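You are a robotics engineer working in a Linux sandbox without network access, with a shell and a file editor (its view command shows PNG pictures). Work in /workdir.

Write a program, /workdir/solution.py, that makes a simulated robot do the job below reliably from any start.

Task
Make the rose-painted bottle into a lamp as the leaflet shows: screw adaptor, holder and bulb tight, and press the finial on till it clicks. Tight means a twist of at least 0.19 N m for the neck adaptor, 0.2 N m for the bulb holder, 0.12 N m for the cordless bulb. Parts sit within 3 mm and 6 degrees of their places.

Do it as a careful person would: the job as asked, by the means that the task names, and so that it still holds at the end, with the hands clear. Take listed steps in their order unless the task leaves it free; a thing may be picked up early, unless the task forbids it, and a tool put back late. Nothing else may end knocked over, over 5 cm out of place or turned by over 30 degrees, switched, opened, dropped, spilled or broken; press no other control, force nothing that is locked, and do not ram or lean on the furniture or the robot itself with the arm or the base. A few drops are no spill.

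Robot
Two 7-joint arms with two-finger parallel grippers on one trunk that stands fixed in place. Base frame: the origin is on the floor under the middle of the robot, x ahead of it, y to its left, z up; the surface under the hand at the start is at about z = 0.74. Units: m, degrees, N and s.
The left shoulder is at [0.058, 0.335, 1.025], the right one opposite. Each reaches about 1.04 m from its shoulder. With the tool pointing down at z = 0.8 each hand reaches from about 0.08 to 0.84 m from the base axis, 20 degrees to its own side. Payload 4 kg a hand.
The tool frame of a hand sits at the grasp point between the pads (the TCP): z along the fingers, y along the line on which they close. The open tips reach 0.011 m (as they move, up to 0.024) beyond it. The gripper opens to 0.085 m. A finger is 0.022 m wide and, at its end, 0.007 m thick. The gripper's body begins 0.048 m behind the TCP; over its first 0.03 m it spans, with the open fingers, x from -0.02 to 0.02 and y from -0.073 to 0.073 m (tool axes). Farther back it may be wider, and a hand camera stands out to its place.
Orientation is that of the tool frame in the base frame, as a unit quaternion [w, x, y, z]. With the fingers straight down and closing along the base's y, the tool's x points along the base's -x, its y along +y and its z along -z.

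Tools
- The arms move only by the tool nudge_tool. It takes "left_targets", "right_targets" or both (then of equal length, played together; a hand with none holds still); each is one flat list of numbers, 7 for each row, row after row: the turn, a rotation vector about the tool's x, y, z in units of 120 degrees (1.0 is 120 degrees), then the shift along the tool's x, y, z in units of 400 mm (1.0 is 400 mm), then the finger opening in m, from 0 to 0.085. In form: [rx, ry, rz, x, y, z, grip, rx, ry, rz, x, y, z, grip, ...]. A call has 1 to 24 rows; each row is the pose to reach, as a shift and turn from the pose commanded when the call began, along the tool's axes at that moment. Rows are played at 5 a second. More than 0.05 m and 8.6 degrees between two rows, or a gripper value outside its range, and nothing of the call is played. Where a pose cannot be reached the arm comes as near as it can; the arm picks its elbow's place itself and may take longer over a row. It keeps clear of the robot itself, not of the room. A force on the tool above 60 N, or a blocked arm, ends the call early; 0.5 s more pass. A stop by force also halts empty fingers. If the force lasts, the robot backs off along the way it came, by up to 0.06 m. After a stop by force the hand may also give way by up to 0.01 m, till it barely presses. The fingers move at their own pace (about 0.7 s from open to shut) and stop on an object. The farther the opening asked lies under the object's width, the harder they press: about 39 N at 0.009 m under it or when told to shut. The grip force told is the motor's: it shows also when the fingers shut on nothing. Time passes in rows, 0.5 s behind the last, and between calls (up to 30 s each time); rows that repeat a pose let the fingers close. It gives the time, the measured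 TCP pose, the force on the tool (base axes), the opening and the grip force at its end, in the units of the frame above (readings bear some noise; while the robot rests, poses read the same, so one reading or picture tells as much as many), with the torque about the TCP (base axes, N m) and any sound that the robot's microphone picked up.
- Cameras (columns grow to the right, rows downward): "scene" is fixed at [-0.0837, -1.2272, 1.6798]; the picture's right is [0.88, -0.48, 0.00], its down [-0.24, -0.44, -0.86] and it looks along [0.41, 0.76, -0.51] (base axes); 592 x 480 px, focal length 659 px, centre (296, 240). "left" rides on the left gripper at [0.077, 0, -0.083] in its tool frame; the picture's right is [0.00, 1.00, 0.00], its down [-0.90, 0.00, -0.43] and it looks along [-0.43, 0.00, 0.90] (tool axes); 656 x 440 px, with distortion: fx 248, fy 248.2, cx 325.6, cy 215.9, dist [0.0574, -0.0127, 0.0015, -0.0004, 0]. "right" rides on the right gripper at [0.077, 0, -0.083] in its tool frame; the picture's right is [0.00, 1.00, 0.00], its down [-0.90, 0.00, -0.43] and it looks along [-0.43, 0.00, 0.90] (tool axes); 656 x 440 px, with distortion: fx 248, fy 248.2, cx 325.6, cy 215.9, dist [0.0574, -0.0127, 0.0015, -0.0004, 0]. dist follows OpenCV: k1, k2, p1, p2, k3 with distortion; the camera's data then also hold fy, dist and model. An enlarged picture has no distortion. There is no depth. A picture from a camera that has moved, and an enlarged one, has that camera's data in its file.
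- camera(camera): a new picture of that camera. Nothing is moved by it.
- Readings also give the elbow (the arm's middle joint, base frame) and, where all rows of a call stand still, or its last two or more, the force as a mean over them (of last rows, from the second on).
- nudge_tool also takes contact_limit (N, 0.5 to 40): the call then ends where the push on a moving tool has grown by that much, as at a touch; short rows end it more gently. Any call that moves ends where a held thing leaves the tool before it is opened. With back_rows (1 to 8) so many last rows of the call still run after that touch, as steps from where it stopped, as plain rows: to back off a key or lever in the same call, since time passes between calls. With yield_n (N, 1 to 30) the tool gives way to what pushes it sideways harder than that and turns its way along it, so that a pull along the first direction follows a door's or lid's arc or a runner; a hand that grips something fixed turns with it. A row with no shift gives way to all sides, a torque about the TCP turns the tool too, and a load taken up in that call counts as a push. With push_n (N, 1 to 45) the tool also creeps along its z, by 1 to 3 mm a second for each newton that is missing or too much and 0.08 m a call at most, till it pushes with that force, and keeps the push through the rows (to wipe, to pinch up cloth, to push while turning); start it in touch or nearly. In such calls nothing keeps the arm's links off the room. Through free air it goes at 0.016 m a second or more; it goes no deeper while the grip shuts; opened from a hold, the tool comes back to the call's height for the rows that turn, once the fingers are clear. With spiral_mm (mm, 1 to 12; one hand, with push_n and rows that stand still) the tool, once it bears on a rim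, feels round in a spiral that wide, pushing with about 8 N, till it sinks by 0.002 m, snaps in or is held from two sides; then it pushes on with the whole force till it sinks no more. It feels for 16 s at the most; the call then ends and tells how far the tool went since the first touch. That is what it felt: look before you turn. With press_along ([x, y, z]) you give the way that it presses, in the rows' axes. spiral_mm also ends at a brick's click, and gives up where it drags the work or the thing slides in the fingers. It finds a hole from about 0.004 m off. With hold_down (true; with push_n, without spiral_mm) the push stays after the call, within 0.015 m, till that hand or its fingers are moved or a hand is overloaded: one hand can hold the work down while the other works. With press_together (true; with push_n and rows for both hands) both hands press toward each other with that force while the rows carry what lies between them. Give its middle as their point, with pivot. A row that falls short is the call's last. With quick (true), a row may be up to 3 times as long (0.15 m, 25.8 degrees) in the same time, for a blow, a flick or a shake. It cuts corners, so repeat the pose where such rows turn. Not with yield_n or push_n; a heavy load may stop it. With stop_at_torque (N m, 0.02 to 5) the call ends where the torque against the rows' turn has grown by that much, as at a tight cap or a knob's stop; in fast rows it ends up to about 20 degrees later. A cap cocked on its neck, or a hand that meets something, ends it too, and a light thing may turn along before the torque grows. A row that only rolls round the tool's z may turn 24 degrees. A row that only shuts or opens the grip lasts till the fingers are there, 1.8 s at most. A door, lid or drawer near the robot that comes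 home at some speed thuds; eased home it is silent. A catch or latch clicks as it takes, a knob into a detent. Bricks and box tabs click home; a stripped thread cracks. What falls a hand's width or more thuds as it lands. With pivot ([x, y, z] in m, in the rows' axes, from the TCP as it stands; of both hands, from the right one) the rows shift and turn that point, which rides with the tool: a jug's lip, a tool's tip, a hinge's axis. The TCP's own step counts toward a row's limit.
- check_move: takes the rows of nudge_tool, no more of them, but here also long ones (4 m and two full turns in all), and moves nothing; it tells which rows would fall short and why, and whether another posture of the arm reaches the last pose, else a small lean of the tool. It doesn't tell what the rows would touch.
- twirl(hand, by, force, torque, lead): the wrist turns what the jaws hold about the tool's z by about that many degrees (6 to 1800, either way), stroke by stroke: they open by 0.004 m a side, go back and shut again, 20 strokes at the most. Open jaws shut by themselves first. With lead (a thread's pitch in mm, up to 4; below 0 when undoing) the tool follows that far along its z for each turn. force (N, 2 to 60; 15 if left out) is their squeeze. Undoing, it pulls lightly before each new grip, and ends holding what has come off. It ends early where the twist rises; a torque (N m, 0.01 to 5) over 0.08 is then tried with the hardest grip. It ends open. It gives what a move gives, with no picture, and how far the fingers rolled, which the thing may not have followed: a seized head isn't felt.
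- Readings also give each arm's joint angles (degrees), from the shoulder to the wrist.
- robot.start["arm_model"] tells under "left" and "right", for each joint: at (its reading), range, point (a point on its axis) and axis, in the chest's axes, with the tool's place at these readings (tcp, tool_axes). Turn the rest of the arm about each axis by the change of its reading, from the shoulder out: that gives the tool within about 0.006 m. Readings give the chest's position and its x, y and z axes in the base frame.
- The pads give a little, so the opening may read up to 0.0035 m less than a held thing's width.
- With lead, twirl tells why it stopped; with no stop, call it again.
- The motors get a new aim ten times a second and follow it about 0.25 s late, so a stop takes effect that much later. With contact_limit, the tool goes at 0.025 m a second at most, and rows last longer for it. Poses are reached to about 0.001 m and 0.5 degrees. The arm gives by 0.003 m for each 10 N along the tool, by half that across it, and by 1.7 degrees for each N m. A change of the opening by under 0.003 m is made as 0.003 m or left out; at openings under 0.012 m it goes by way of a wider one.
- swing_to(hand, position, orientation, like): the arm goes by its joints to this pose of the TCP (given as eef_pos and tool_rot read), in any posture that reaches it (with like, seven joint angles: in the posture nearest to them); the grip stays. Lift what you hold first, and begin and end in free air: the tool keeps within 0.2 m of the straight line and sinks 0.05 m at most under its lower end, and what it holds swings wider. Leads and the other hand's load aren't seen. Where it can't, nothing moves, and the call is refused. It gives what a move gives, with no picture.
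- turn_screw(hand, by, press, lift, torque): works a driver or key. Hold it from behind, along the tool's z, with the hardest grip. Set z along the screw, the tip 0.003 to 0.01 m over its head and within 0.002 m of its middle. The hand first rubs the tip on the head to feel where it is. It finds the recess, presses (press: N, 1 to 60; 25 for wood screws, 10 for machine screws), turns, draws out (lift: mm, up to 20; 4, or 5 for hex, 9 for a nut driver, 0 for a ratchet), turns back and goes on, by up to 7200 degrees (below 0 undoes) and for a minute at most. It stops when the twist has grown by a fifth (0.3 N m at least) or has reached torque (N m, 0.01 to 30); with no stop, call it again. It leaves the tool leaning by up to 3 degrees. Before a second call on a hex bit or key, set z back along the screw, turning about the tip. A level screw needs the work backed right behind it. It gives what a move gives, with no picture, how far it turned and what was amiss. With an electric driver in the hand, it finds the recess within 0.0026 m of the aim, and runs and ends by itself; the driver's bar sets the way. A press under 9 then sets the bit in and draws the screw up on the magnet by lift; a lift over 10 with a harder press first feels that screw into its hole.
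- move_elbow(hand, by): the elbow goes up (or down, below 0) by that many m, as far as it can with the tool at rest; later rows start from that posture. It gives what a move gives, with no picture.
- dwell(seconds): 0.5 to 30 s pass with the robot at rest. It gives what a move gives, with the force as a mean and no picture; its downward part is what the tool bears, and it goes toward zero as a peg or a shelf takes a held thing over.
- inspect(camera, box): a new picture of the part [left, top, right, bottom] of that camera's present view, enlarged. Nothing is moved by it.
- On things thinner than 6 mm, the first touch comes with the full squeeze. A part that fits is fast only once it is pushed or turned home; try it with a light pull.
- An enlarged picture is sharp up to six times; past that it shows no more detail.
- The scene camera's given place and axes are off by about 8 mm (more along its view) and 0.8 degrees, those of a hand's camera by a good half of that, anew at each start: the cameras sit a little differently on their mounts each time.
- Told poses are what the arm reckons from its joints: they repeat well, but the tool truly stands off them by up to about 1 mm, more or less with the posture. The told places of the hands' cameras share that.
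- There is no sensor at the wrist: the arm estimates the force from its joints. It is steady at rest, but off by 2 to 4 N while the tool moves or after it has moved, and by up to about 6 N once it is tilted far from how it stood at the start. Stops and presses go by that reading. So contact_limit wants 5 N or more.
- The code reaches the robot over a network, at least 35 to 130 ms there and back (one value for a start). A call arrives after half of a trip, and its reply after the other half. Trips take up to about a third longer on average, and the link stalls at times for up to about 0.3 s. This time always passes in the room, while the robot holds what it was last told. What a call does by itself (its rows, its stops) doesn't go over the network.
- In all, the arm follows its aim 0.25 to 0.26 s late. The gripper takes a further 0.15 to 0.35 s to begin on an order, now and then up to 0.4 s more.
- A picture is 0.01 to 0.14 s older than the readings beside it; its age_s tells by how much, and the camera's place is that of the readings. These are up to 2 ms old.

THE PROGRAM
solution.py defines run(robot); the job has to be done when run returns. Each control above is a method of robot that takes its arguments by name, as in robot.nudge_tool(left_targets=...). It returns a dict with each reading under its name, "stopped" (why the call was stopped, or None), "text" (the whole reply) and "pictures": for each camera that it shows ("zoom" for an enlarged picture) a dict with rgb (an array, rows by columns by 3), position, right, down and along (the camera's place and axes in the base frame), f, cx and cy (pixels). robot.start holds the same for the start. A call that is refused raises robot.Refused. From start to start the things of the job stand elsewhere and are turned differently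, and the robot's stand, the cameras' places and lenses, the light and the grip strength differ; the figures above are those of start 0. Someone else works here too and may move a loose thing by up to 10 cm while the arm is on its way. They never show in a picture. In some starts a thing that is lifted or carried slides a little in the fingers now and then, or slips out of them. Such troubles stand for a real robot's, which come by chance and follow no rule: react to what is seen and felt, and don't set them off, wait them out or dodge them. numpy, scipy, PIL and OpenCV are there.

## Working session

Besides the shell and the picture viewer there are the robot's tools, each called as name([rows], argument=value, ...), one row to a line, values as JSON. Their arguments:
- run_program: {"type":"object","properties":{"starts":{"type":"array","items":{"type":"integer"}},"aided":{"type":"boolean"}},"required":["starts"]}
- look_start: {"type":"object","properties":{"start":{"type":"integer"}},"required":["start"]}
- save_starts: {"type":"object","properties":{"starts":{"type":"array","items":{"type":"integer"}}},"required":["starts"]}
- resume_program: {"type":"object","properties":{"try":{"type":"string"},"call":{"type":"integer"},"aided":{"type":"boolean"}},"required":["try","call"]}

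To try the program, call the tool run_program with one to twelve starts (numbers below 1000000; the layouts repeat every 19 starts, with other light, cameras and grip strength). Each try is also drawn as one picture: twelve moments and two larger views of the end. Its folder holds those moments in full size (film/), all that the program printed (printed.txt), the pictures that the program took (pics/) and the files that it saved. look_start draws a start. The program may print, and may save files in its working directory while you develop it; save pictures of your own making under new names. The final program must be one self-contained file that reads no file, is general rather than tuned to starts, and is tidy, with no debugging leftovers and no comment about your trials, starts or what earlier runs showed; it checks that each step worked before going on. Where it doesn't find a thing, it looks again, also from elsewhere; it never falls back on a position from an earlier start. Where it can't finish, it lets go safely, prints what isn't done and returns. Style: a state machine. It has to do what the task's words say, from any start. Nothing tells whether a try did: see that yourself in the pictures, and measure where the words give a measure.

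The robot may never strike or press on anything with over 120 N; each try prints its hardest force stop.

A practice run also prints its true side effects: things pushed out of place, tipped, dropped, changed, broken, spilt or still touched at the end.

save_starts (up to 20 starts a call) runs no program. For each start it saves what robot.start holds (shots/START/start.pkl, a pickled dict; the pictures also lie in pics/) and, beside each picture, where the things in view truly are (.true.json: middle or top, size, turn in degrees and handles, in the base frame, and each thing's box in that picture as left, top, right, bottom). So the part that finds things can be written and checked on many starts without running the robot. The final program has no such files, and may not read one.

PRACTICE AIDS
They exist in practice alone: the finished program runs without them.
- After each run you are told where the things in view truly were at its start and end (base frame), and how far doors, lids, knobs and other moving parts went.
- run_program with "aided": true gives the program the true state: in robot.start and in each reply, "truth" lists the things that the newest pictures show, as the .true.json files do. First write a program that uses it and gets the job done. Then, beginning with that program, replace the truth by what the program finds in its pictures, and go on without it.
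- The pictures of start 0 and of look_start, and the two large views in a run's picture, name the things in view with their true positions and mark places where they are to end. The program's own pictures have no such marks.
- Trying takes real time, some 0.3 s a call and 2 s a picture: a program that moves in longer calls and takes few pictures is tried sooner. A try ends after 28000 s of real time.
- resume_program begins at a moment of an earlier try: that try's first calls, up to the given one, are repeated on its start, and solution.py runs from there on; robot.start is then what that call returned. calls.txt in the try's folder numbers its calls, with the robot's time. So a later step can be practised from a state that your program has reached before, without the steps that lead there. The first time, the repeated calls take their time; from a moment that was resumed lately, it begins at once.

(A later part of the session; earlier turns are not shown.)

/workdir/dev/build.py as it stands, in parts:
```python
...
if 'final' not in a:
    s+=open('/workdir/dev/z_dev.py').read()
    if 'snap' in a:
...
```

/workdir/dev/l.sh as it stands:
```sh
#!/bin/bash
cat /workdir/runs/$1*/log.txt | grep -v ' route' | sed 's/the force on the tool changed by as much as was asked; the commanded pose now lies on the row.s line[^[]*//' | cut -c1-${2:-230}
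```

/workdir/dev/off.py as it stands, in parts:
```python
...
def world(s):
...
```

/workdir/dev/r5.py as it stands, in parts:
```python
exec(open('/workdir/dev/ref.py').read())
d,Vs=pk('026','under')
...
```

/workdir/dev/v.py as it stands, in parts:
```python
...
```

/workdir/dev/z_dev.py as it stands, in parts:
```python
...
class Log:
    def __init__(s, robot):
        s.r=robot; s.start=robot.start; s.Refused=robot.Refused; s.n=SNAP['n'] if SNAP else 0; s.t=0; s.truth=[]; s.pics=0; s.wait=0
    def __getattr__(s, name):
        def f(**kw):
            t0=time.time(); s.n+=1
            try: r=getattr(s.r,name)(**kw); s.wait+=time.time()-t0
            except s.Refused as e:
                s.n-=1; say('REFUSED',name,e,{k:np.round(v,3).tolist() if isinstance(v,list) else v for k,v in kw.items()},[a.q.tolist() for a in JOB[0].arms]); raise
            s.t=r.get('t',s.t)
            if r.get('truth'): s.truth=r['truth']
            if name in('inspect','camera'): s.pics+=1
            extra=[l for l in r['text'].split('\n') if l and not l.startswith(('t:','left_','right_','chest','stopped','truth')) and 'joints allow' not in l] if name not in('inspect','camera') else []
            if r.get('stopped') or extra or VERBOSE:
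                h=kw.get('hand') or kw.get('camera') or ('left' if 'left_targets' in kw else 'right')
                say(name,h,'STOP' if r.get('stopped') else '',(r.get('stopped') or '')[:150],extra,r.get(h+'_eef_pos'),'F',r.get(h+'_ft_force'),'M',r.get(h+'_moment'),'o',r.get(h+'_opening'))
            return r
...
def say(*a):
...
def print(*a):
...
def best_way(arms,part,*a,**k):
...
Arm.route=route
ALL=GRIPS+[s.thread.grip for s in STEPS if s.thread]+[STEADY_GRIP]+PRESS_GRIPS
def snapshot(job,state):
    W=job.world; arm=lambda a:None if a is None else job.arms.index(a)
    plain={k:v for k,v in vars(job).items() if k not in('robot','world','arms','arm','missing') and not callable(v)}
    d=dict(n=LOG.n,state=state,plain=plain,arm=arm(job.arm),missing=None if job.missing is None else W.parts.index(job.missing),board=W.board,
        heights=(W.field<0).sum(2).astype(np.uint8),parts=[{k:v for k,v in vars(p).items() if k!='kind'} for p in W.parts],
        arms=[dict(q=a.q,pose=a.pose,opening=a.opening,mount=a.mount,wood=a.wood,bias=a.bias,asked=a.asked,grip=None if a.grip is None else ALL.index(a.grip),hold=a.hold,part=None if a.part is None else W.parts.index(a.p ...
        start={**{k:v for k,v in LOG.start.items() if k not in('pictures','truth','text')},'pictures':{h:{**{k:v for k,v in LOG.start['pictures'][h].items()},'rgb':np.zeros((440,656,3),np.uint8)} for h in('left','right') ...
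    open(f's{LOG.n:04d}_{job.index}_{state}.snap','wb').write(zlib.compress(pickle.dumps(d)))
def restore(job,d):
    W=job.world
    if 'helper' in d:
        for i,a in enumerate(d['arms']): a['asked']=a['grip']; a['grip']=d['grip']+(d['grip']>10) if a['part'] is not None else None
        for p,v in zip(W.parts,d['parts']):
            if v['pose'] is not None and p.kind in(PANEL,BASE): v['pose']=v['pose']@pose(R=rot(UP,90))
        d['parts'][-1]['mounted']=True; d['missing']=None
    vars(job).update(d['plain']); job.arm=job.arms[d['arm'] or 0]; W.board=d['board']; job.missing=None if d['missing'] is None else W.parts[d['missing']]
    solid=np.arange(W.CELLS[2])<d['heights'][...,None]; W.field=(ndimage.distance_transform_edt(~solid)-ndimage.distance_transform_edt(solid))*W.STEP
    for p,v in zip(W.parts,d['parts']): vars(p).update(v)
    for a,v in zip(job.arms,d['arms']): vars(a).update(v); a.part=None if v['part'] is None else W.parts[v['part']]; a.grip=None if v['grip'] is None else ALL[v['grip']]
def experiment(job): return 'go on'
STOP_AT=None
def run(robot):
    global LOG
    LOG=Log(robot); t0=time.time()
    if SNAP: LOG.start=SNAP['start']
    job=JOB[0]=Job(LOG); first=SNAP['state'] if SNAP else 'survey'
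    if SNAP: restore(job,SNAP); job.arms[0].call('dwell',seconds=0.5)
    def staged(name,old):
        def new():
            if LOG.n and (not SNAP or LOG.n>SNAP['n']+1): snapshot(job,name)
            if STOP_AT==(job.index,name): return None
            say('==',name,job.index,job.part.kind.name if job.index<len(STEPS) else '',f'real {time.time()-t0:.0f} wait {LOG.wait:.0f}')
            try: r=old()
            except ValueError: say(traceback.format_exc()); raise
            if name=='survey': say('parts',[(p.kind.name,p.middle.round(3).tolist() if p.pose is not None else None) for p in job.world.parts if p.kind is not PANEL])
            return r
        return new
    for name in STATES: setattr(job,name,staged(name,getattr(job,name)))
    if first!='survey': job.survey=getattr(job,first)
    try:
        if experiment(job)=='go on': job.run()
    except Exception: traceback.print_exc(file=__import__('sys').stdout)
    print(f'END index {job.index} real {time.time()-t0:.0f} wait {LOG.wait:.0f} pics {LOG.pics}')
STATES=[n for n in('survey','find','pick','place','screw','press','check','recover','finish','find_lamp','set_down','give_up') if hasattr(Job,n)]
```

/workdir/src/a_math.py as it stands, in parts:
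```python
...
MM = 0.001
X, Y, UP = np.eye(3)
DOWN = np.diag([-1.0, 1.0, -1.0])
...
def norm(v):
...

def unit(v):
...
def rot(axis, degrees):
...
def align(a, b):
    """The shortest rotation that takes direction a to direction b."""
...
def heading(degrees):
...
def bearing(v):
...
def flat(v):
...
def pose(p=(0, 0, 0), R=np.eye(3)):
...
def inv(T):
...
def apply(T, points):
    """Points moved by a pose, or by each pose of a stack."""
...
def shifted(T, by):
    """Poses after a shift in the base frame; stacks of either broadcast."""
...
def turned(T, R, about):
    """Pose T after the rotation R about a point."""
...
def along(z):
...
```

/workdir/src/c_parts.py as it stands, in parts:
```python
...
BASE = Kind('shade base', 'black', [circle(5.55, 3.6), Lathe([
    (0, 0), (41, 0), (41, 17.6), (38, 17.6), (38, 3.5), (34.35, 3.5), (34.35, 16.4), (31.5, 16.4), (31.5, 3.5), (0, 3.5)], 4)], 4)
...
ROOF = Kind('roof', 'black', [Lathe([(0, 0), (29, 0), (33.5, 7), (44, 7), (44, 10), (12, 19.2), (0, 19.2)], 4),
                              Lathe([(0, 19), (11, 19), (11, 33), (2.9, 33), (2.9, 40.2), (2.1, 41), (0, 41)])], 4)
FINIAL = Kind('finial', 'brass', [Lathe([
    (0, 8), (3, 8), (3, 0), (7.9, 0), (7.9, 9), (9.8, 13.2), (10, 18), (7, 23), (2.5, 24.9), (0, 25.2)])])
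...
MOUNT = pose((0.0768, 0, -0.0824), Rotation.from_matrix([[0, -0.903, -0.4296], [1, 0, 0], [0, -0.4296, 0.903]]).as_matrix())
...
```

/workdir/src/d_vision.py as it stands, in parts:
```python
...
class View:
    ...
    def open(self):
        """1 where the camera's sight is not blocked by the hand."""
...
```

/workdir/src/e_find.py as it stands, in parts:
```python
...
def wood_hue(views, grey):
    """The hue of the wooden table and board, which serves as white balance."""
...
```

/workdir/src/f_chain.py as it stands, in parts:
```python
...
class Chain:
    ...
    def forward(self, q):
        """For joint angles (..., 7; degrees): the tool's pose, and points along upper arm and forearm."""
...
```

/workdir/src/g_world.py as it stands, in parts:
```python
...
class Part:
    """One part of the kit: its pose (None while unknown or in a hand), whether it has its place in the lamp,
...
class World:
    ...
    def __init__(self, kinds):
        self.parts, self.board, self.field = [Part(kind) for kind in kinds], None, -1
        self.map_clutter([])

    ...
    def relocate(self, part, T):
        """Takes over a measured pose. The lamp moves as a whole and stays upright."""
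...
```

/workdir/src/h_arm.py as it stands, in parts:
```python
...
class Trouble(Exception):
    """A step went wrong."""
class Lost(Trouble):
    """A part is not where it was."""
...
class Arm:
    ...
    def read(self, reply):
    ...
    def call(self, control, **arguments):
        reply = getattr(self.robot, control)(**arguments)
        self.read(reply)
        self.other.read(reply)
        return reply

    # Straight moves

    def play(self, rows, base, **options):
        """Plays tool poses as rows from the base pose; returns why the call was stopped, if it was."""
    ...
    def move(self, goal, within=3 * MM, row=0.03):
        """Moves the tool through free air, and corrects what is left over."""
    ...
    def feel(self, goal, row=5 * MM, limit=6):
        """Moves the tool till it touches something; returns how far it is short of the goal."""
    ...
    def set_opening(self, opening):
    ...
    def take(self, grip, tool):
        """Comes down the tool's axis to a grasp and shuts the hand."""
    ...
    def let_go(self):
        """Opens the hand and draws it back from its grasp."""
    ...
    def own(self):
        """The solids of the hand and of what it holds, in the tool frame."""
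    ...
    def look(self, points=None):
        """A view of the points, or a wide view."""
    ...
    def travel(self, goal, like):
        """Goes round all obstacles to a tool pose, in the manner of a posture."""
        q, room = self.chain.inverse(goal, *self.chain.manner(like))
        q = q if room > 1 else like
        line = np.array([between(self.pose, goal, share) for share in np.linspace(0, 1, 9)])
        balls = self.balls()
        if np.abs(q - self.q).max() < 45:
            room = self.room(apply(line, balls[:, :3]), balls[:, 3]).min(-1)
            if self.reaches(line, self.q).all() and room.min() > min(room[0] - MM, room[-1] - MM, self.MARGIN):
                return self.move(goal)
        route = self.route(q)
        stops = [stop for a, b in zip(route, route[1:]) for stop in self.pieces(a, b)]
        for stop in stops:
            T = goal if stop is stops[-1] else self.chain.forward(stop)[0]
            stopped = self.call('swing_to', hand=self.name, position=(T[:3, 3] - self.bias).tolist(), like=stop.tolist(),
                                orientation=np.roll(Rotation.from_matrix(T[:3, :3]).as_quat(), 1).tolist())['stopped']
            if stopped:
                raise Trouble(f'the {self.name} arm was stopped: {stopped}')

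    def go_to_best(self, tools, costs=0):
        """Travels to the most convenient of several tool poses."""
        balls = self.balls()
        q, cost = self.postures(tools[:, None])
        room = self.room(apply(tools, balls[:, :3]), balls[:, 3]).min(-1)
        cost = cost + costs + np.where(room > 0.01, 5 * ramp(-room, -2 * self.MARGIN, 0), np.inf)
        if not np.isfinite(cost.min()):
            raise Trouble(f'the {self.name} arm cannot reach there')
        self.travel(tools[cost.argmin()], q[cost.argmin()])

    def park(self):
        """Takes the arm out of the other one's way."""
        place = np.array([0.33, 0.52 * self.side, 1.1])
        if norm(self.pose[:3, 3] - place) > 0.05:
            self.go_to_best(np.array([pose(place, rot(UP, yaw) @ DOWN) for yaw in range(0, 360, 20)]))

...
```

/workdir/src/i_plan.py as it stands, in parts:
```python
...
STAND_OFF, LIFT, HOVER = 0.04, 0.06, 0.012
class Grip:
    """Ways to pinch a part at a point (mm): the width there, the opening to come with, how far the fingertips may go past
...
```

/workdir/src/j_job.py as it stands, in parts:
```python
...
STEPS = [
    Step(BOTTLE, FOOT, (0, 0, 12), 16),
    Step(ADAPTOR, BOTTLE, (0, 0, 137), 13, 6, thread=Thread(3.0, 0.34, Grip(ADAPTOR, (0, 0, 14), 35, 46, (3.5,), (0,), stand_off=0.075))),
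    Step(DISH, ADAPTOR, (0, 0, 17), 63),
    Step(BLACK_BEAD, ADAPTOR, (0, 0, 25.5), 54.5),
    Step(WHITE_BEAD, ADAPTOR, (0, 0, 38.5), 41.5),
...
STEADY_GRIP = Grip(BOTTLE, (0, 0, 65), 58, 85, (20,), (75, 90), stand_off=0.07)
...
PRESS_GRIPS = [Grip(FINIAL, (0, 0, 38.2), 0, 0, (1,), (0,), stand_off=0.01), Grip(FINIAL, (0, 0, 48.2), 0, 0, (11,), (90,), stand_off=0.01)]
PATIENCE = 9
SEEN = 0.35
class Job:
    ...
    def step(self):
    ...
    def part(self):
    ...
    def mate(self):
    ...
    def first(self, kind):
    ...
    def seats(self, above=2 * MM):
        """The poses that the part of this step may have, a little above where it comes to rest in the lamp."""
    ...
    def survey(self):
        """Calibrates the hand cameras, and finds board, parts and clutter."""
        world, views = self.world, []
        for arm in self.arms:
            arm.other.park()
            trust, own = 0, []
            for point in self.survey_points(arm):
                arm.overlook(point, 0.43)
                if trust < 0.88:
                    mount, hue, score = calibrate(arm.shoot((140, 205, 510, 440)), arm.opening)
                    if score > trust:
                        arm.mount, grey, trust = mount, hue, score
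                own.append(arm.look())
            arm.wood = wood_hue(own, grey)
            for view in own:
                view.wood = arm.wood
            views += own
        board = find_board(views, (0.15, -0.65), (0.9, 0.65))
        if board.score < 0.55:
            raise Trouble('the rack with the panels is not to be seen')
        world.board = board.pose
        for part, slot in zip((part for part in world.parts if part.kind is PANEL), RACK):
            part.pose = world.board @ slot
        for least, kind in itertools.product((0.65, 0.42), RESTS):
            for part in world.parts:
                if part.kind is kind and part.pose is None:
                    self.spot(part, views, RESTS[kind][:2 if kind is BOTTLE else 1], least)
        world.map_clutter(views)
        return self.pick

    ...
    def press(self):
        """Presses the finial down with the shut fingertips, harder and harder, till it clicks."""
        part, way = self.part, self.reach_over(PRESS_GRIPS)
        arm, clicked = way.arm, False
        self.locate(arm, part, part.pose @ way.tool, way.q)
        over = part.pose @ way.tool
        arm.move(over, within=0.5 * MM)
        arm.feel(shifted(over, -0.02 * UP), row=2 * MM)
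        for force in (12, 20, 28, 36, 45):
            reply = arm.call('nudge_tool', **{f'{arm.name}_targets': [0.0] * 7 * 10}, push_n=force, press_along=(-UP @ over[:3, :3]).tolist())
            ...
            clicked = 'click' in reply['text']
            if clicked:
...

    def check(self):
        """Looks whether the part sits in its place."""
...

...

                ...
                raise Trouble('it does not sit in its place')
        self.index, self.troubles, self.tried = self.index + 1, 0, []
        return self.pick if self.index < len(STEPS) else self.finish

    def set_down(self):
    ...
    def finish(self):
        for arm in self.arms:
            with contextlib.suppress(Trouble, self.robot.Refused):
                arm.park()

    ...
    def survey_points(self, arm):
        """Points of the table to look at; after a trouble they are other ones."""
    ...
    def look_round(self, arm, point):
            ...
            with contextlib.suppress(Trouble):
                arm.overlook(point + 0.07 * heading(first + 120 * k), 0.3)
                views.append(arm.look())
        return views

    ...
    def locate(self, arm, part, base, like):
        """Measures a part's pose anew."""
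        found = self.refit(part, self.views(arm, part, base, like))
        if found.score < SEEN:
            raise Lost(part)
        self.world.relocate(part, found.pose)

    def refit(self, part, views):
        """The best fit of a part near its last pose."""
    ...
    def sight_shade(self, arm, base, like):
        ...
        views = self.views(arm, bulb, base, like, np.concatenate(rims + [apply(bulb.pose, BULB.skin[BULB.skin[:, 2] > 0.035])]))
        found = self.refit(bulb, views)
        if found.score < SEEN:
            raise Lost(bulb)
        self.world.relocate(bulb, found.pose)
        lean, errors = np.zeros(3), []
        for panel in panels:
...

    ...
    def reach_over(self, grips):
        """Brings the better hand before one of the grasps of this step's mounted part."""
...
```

View /workdir/runs/031_start0/film.png

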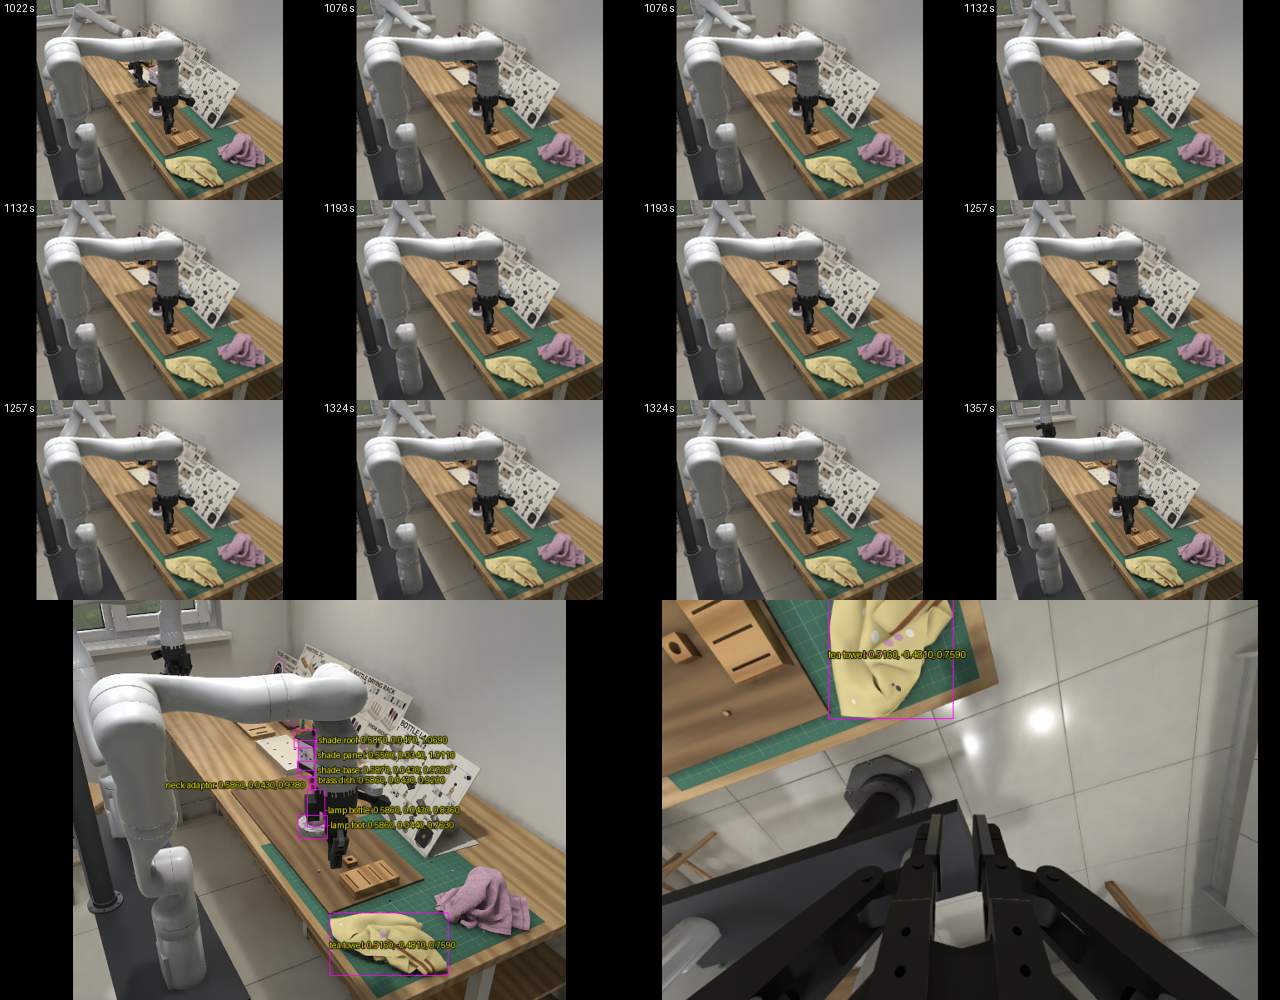

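```bash
cd /workdir
python - <<'E'
def sub(f,a,b,n=1):
    s=open(f).read(); assert a in s,(f,a); open(f,'w').write(s.replace(a,b) if n==0 else s.replace(a,b,n))
f='src/h_arm.py'
sub(f,'''        self.other.read(reply)
        return reply
''','''        self.other.read(reply)
        self.world.sounds += str(reply.get('heard', ''))
        return reply
''')
sub('src/g_world.py',"self.parts, self.board, self.field = [Part(kind) for kind in kinds], None, -1","self.parts, self.board, self.field, self.sounds = [Part(kind) for kind in kinds], None, -1, ''")
s=open(f).read(); a=s.index("        for stop in stops:\n"); b=s.index("    def go_to_best")
s=s[:a]+'''        for stop in stops:
            self.swing(stop, goal if stop is stops[-1] else None)

    def swing(self, q, T=None):
        """Goes by the joints to a posture, or to a tool pose near it; in two halves if the whole is refused."""
        T = self.chain.forward(q)[0] if T is None else T
        try:
            stopped = self.call('swing_to', hand=self.name, position=(T[:3, 3] - self.bias).tolist(), like=q.tolist(),
                                orientation=np.roll(Rotation.from_matrix(T[:3, :3]).as_quat(), 1).tolist())['stopped']
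        except self.robot.Refused:
            if np.abs(q - self.q).max() < 25:
                return self.move(T)
            self.swing((self.q + q) / 2)
            return self.swing(q, T)
        if stopped:
            raise Trouble(f'the {self.name} arm was stopped: {stopped}')

'''+s[b:]
a=s.index("    def park(self)")
s=s[:a]+'''    def park(self, aside=0.52):
        """Takes the arm out of the other one's way."""
        place = np.array([0.33, aside * self.side, 1.1])
        if norm(self.pose[:3, 3] - place) > 0.05:
            self.go_to_best(np.array([pose(place, rot(UP, yaw) @ DOWN) for yaw in range(0, 360, 20)]))

    def face(self, point, rays, costs):
        """Brings the camera to where its wide view has a point in the middle, at the end of one of the rays."""
        sight, spins = unit(MOUNT[:3, :3] @ (0, -0.25, 1)), [rot(UP, yaw) @ DOWN for yaw in range(0, 360, 30)]
        tools = [pose(point - ray, align(R @ sight, ray) @ R) @ pose(-MOUNT[:3, 3]) for ray in rays for R in spins]
        self.go_to_best(np.array(tools), np.repeat(costs, len(spins)))

    def overlook(self, point, height):
        """A wide view of the table round a point, from about this far above it."""
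        ways = list(itertools.product((0, 0.1), (-15, 0, 15, 30, 45)))
        out = unit(flat(point - self.chain.shoulder))
        self.face(point, [(height + higher) * (np.tan(np.radians(lean)) * out - UP) for higher, lean in ways],
                  [(lean / 25) ** 2 + 30 * higher for higher, lean in ways])
        return self.look()

    def side_views(self, points):
        """Two views of the points from the side, at about a right angle to each other."""
        middle, views = points.mean(0), []
        rays = np.array([0.25 * unit(heading(a) - 0.55 * UP) for a in range(0, 360, 15)])
        for _ in range(2):
            alike = sum(unit(flat(rays)) @ unit(flat(middle - view.camera[:3, 3])) for view in views)
            self.face(middle, rays, np.zeros(len(rays)) + 8 * alike ** 2)
            views.append(self.look(points))
        return views
'''
open(f,'w').write(s)
f='src/j_job.py'
sub(f,'''                arm.overlook(point, 0.43)
                if trust''','''                own.append(arm.overlook(point, 0.43))
                if trust''')
sub(f,'''                own.append(arm.look())
            arm.wood = wood_hue(own, grey)
            for view in own:
                view.wood = arm.wood
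''','''            arm.wood = wood_hue(own, grey)
            for view in own:
                view.camera, view.wood = view.own[0][1] @ arm.mount, arm.wood
''')
sub(f,'''                for point in self.survey_points(arm):
                    arm.overlook(point, 0.4)
                    views.append(arm.look())
''','''                views += [arm.overlook(point, 0.4) for point in self.survey_points(arm)]
''')
sub(f,'''                arm.overlook(point + 0.07 * heading(first + 120 * k), 0.3)
                views.append(arm.look())
''','''                views.append(arm.overlook(point + 0.07 * heading(first + 120 * k), 0.3))
''')
s=open(f).read(); a=s.index("        part, way = self.part, self.reach_over(PRESS_GRIPS)"); b=s.index("    def check(self)")
s=s[:a]+'''        part, world = self.part, self.world
        if 'snap' not in world.sounds:
            way = self.reach_over(PRESS_GRIPS)
            arm = way.arm
            self.locate(arm, part, part.pose @ way.tool, way.q)
            over = part.pose @ way.tool
            arm.move(over, within=0.5 * MM)
            arm.feel(shifted(over, -0.02 * UP), row=2 * MM)
            for force in (12, 20, 28, 36, 45):
                if 'snap' not in world.sounds:
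                    back = shifted(arm.pose, flat(over[:3, 3] - arm.pose[:3, 3]))
                    arm.play([back] * 10, arm.pose, push_n=force, press_along=(-UP @ over[:3, :3]).tolist())
                    print('press', force, (arm.pose[:3, 3] - over[:3, 3]) / MM, arm.force)
            arm.move(shifted(over, 0.01 * UP), row=0.005)
        if 'snap' not in world.sounds:
            raise Trouble('it does not click')
        part.pose = self.mate.pose @ self.step.seat
        return self.check

'''+s[b:]
s=s.replace('''        self.index, self.troubles, self.tried = self.index + 1, 0, []
        return self.pick if self.index < len(STEPS) else self.finish
''','''        if part.kind is FINIAL:
            return self.centre
        self.index, self.troubles, self.tried, self.world.sounds = self.index + 1, 0, [], ''
        return self.pick

    def centre(self):
        """The roof has play on the panels: shifts it by the finial till it sits square over the base."""
        arm, finial, roof, base = self.arm, self.part, self.mate, self.first(BASE)
        views = arm.side_views(np.concatenate([apply(part.pose, part.kind.skin) for part in (base, roof)]))
        self.adopt(base, self.refit(base, views))
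        found = self.refit(roof, views)
        if found.score < SEEN:
            raise Lost(roof)
        off, spin = flat(apply(found.pose, ROOF.middle) - roof.middle), bearing((found.pose @ inv(roof.pose))[:3, 0])
        print('roof off', off / MM, spin)
        if norm(off) < 1.5 * MM and abs(spin) < 3:
            return self.finish
        way = best_way([arm], finial, self.seats(), HOVER)
        if way.arm is None:
            raise Trouble('no way to shift the roof')
        arm.set_opening(way.grip.opening)
        self.locate(arm, finial, finial.pose @ way.tool @ along(-STAND_OFF), way.q)
        arm.take(way.grip, finial.pose @ way.tool)
        arm.move(shifted(turned(finial.pose @ way.tool, rot(UP, -spin), finial.middle), 0.5 * MM * UP - off), within=0.3 * MM, row=MM)
        arm.let_go()
        self.troubles += 1
        return self.centre if self.troubles < PATIENCE else self.give_up
''')
s=s.replace('''        found = self.refit(part, self.views(arm, part, base, like))
        if found.score < SEEN:
            raise Lost(part)
        self.world.relocate(part, found.pose)
''','''        self.adopt(part, self.refit(part, self.views(arm, part, base, like)))

    def adopt(self, part, found):
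        if found.score < SEEN:
            raise Lost(part)
        self.world.relocate(part, found.pose)
''')
s=s.replace('''        found = self.refit(bulb, views)
        if found.score < SEEN:
            raise Lost(bulb)
        self.world.relocate(bulb, found.pose)
''','''        self.adopt(bulb, self.refit(bulb, views))
''')
s=s.replace('''            with contextlib.suppress(Trouble, self.robot.Refused):
                arm.park()''','''            with contextlib.suppress(Trouble, self.robot.Refused):
                arm.park(0.34)''')
open(f,'w').write(s)
sub('dev/z_dev.py',"'finish','find_lamp'","'finish','centre','find_lamp'")
sub('dev/z_dev.py',"    print(f'END index","    if LOG.start.get('truth') is not None or LOG.truth: report(job)\n    print(f'END index")
sub('dev/z_dev.py',"def experiment(job)","""def report(job):
    T={t['name']+str(t['centre']):t for t in LOG.recent}.values()
    for t in T: say('TRUE',t['name'],t['centre'],t['yaw'],t['tilt'])
def experiment(job)""")
sub('dev/z_dev.py',"if r.get('truth'): s.truth=r['truth']","if r.get('truth'): s.truth=r['truth']; s.recent=r['truth'] if name=='inspect' else s.recent")
sub('dev/z_dev.py',"s.truth=[]; s.pics=0","s.truth=[]; s.recent=[]; s.pics=0")
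E
ls runs/031_start0/*.snap | tail -3; python dev/build.py 'snap=runs/031_start0/s0754_14_give_up*' 'set=SNAP["state"]="centre"; SNAP["plain"]["troubles"]=0; SNAP["parts"][14]["pose"]=SNAP["parts"][13]["pose"]@STEPS[14].seat'
```

```text
runs/031_start0/s0732_14_recover.snap
runs/031_start0/s0754_14_finish.snap
runs/031_start0/s0754_14_give_up.snap
runs/031_start0/s0754_14_give_up.snap
2039 lines
```

resume_program(try="031_start0", call=754, aided=true)

```text
start 0: the program crashed; ended at 1625 s after 180 calls; force stops 0; side effects: none; picture: runs/032_start0/film.png
truly, at the start (base frame, m): lamp foot middle [0.585, 0.045, 0.763], turned -90.0 degrees; lamp bottle middle [0.716, 0.084, 0.824], turned 62.0 degrees; brass dish middle [0.45, -0.186, 0.753], turned 21.0 degrees; wooden bead middle [0.451, 0.053, 0.755], turned 43.0 degrees; wooden bead middle [0.67, -0.251, 0.755], turned -93.0 degrees; wooden bead middle [0.428, 0.355, 0.751], turned -107.0 degrees; shade base middle [0.573, 0.235, 0.758], turned -90.0 degrees; shade panel middle [0.531, -0.265, 0.796], turned -90.0 degrees; shade panel middle [0.567, -0.265, 0.796], turned -90.0 degrees; shade panel middle [0.603, -0.265, 0.796], turned -90.0 degrees; shade panel middle [0.639, -0.265, 0.796], turned -90.0 degrees; shade roof middle [0.615, 0.35, 0.769], turned -90.0 degrees; neck adaptor middle [0.455, -0.079, 0.756], turned -92.0 degrees; bulb holder middle [0.727, -0.157, 0.766], turned 51.0 degrees; cordless bulb middle [0.543, -0.157, 0.762], turned -142.0 degrees; finial middle [0.425, 0.3, 0.754], turned 179.0 degrees
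truly, at the end (base frame, m): lamp foot middle [0.586, 0.043, 0.763], turned -90.0 degrees; lamp bottle middle [0.586, 0.042, 0.836], turned 42.0 degrees; brass dish middle [0.586, 0.042, 0.92], turned 50.0 degrees; wooden bead middle [0.586, 0.042, 0.931], turned 19.0 degrees; shade base middle [0.587, 0.042, 0.972], turned -78.0 degrees; shade panel middle [0.55, 0.034, 1.011], turned -78.0 degrees; shade panel middle [0.594, 0.007, 1.011], turned -168.0 degrees; shade roof middle [0.59, 0.045, 1.069], turned -78.0 degrees; neck adaptor middle [0.586, 0.042, 0.938], turned -162.0 degrees; finial middle [0.59, 0.045, 1.094], turned 143.0 degrees; tea towel middle [0.516, -0.481, 0.759], its own corners [[0.517, -0.432, 0.741], [0.595, -0.577, 0.742], [0.559, -0.56, 0.772], [0.411, -0.374, 0.741]], 24% lying open
[762 1363s] step 15: no way to shift the roof
[782 1400s] step 15: it does not click
[804 1430s] step 15: it does not click
[825 1460s] step 15: it does not click
[845 1489s] step 15: it does not click
[866 1519s] step 15: it does not click
[886 1549s] step 15: it does not click
[908 1582s] step 15: it does not click
[930 1613s] step 15: it does not click
Traceback (most recent call last):
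  File "solution.py", line 2032, in run
    if LOG.start.get('truth') is not None or LOG.truth: report(job)
                                                        ~~~~~~^^^^^
  File "solution.py", line 2008, in report
    for t in T: say('TRUE',t['name'],t['centre'],t['yaw'],t['tilt'])
                                                 ~^^^^^^^
KeyError: 'yaw'
```

```bash
cd /workdir; dev/l.sh 032 230 | head -12; python dev/v.py 032 0.57 'o076[0-2]*'
```

```text
[755 1349s] == centre 14 finial real 2 wait 1
[762 1363s]  fit shade base 2 score 0.79 162 moved [ 0.79 -2.43  1.62] tilt 0.23 yaw 102.31 spread 0.79 true-fit [-0.56  0.52  0.07] tilt 0 yaw -78.0
[762 1363s]  fit roof 2 score 0.9 143 moved [0.02 3.66 0.56] tilt 0.02 yaw 12.23 spread 0.57 true-fit [-0.53  0.7   0.31] tilt 0 yaw -78.0
[762 1363s] PRINT roof off [0.02 3.66 0.  ] -0.08
[762 1363s] PRINT step 15: no way to shift the roof
[762 1363s] == recover 14 finial real 20 wait 17
[762 1363s] == press 14 finial real 20 wait 17
[770 1378s]  fit finial 2 score 0.73 183 moved [-0.22  2.05 -1.82] tilt 0.1 yaw 12.43 spread 0.49 true-fit [-0.27  2.26  2.59] tilt 0 yaw 142.0
[774 1383s] nudge_tool left STOP stopped in row 8 (left hand): [] [0.5814, 0.0568, 1.1182] F [-4.6, -0.2, 3.3] M [-0.07, 0.02, 0.81] o 0.0
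[775 1386s] PRINT press 12 [-0.06 -0.36 -9.48] [-4.4  0.9 12.1]
[776 1388s] PRINT press 20 [-0.16 -0.56 -9.68] [-4.6  0.7 19.6]
[777 1391s] PRINT press 28 [-0.46 -0.86 -9.88] [-4.1  0.6 27.6]
```

View /workdir/view/a.png

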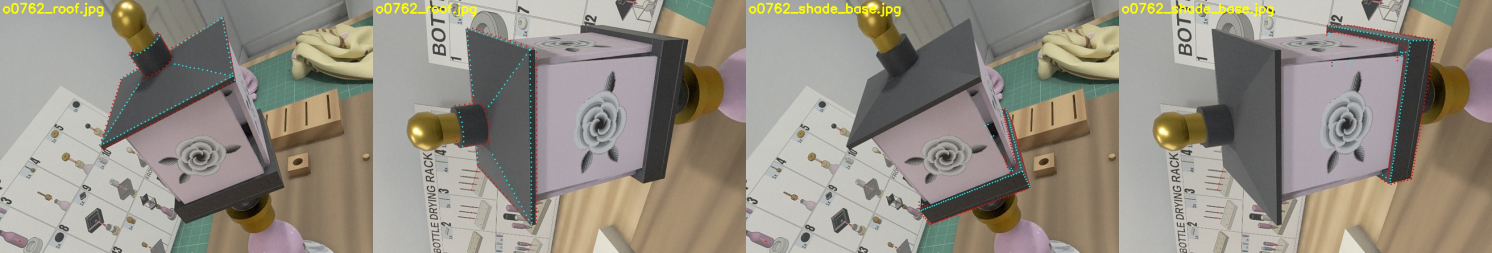

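```bash
cd /workdir; python - <<'E'
def sub(f,a,b,n=1):
    s=open(f).read(); assert a in s,(f,a); open(f,'w').write(s.replace(a,b) if n==0 else s.replace(a,b,n))
f='src/j_job.py'
sub(f,'''        way = best_way([arm], finial, self.seats(), HOVER)
        if way.arm is None:
            raise Trouble('no way to shift the roof')
        arm.set_opening(way.grip.opening)
        self.locate(arm, finial, finial.pose @ way.tool @ along(-STAND_OFF), way.q)
''','''        self.adopt(roof, found)
        way = self.reach_over(SHIFT_GRIPS)
        arm = way.arm
        self.locate(arm, roof, finial.pose @ way.tool @ along(-STAND_OFF), way.q)
''')
sub(f,"PATIENCE = 9","SHIFT_GRIPS = [Grip(FINIAL, (0, 0, 16), 20, 32, (8,), (tilt,)) for tilt in (0, 45, 70, 90)]\nPATIENCE = 9")
sub('dev/z_dev.py',"[STEADY_GRIP]+PRESS_GRIPS","[STEADY_GRIP]+PRESS_GRIPS+SHIFT_GRIPS")
sub('dev/ref.py',"[STEADY_GRIP]+PRESS_GRIPS","[STEADY_GRIP]+PRESS_GRIPS+SHIFT_GRIPS")
sub('dev/z_dev.py',"t['centre'],t['yaw'],t['tilt'])","t['centre'],t.get('yaw'),t.get('tilt'))")
sub('dev/z_dev.py',"d=dict(n=LOG.n,","d=dict(n=LOG.n,sounds=W.sounds,")
sub('dev/z_dev.py',"W.board=d['board']; job.missing","W.board=d['board']; W.sounds=d.get('sounds',''); job.missing")
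E
python dev/build.py 'snap=runs/031_start0/s0754_14_give_up*' 'set=SNAP["sounds"]="snap"; SNAP["state"]="centre"; SNAP["plain"]["troubles"]=0; SNAP["parts"][14]["pose"]=SNAP["parts"][13]["pose"]@STEPS[14].seat'
```

```text
runs/031_start0/s0754_14_give_up.snap
2039 lines
```

resume_program(try="031_start0", call=754, aided=true)

```text
start 0: the program ran to its end; ended at 1437 s after 56 calls; force stops 0; side effects: none; picture: runs/033_start0/film.png
truly, at the start (base frame, m): lamp foot middle [0.585, 0.045, 0.763], turned -90.0 degrees; lamp bottle middle [0.716, 0.084, 0.824], turned 62.0 degrees; brass dish middle [0.45, -0.186, 0.753], turned 21.0 degrees; wooden bead middle [0.451, 0.053, 0.755], turned 43.0 degrees; wooden bead middle [0.67, -0.251, 0.755], turned -93.0 degrees; wooden bead middle [0.428, 0.355, 0.751], turned -107.0 degrees; shade base middle [0.573, 0.235, 0.758], turned -90.0 degrees; shade panel middle [0.531, -0.265, 0.796], turned -90.0 degrees; shade panel middle [0.567, -0.265, 0.796], turned -90.0 degrees; shade panel middle [0.603, -0.265, 0.796], turned -90.0 degrees; shade panel middle [0.639, -0.265, 0.796], turned -90.0 degrees; shade roof middle [0.615, 0.35, 0.769], turned -90.0 degrees; neck adaptor middle [0.455, -0.079, 0.756], turned -92.0 degrees; bulb holder middle [0.727, -0.157, 0.766], turned 51.0 degrees; cordless bulb middle [0.543, -0.157, 0.762], turned -142.0 degrees; finial middle [0.425, 0.3, 0.754], turned 179.0 degrees
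truly, at the end (base frame, m): lamp foot middle [0.586, 0.044, 0.763], turned -90.0 degrees; lamp bottle middle [0.586, 0.043, 0.836], turned 42.0 degrees; brass dish middle [0.586, 0.043, 0.92], turned 50.0 degrees; wooden bead middle [0.586, 0.043, 0.931], turned 19.0 degrees; shade base middle [0.587, 0.043, 0.972], turned -78.0 degrees; shade panel middle [0.579, 0.077, 1.011], turned 12.0 degrees; shade panel middle [0.55, 0.034, 1.011], turned -78.0 degrees; shade panel middle [0.594, 0.007, 1.011], turned -168.0 degrees; shade panel middle [0.622, 0.05, 1.011], turned 103.0 degrees; shade roof middle [0.587, 0.042, 1.069], turned -78.0 degrees; neck adaptor middle [0.586, 0.043, 0.938], turned -162.0 degrees; bulb holder middle [0.586, 0.043, 0.984], turned 51.0 degrees; cordless bulb middle [0.586, 0.043, 1.015], turned -97.0 degrees; finial middle [0.587, 0.042, 1.094], turned 142.0 degrees; tea towel middle [0.516, -0.481, 0.759], its own corners [[0.517, -0.432, 0.741], [0.595, -0.577, 0.742], [0.559, -0.56, 0.772], [0.411, -0.374, 0.741]], 24% lying open
[810 1437s] END index 14 real 119 wait 108 pics 10
```

```bash
cd /workdir; dev/l.sh 033 200 | head -50
```

```text
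[755 1349s] == centre 14 finial real 2 wait 1
[762 1363s]  fit shade base 2 score 0.77 161 moved [ 0.48 -2.49  1.74] tilt 0.2 yaw 102.31 spread 0.82 true-fit [-0.24  0.58 -0.05] tilt 0 yaw -78.0
[762 1363s]  fit roof 2 score 0.89 143 moved [0.07 3.63 0.4 ] tilt 0.01 yaw 12.24 spread 0.58 true-fit [-0.26  0.79  0.35] tilt 0 yaw -78.0
[762 1363s] PRINT roof off [0.07 3.63 0.  ] -0.07
[769 1373s]  fit roof 2 score 0.87 185 moved [-0.19  0.77 -0.87] tilt 0.04 yaw 12.19 spread 0.31 true-fit [-0.08  0.02  1.22] tilt 0 yaw -78.0
[773 1378s] PRINT grasp 19.4 [-1.5 -0.1  3. ]
[779 1385s] == centre 14 finial real 52 wait 49
[785 1396s]  fit shade base 2 score 0.56 134 moved [-0.67 -5.75  2.48] tilt 0.12 yaw 102.11 spread 0.78 true-fit [ 0.55  1.94 -2.05] tilt 0 yaw -78.0
[785 1396s]  fit roof 2 score 0.88 152 moved [ 1.27  1.26 -1.1 ] tilt 0.07 yaw 12.18 spread 0.59 true-fit [ 0.33  0.51 -0.15] tilt 0 yaw -78.0
[785 1396s] PRINT roof off [ 1.27  1.26 -0.  ] 0.07
[793 1408s]  fit roof 2 score 0.88 166 moved [ 0.05  1.07 -0.98] tilt 0.2 yaw 12.15 spread 0.28 true-fit [ 0.28 -0.55  0.83] tilt 0 yaw -78.0
[797 1413s] PRINT grasp 19.4 [-2.7 -0.4  1.8]
[803 1419s] == centre 14 finial real 97 wait 90
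[808 1429s]  fit shade base 2 score 0.65 153 moved [-0.85 -1.47  0.07] tilt 0.15 yaw 102.06 spread 0.79 true-fit [ 0.08  1.08 -0.03] tilt 0 yaw -78.0
[808 1429s]  fit roof 2 score 0.92 136 moved [-0.43 -0.26  0.33] tilt 0.11 yaw 11.49 spread 0.6 true-fit [0.55 0.18 0.43] tilt 0 yaw -78.0
[808 1429s] PRINT roof off [-0.43 -0.26  0.  ] -0.57
[808 1429s] == finish 14 finial real 112 wait 101
[810 1437s] TRUE lamp foot [0.586, 0.044, 0.763] -90.0 0
[810 1437s] TRUE lamp bottle [0.586, 0.043, 0.836] 42.0 0
[810 1437s] TRUE brass dish [0.586, 0.043, 0.92] 50.0 0
[810 1437s] TRUE wooden bead [0.586, 0.043, 0.931] 19.0 0
[810 1437s] TRUE shade base [0.587, 0.043, 0.972] -78.0 0
[810 1437s] TRUE shade panel [0.579, 0.077, 1.011] 12.0 0
[810 1437s] TRUE shade panel [0.55, 0.034, 1.011] -78.0 3
[810 1437s] TRUE shade panel [0.622, 0.05, 1.011] 103.0 0
[810 1437s] TRUE shade roof [0.587, 0.042, 1.069] -78.0 0
[810 1437s] TRUE neck adaptor [0.586, 0.043, 0.938] -162.0 0
[810 1437s] TRUE bulb holder [0.586, 0.043, 0.984] 51.0 0
[810 1437s] TRUE cordless bulb [0.586, 0.043, 1.015] -97.0 0
[810 1437s] TRUE finial [0.587, 0.042, 1.094] 142.0 0
[810 1437s] TRUE tea towel [0.516, -0.481, 0.759] None None
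[810 1437s] TRUE lamp board [0.585, 0.045, 0.759] -90.0 0
[810 1437s] PRINT END index 14 real 119 wait 108 pics 10
```

```bash
cd /workdir; python dev/build.py
```

```text
2037 lines
```

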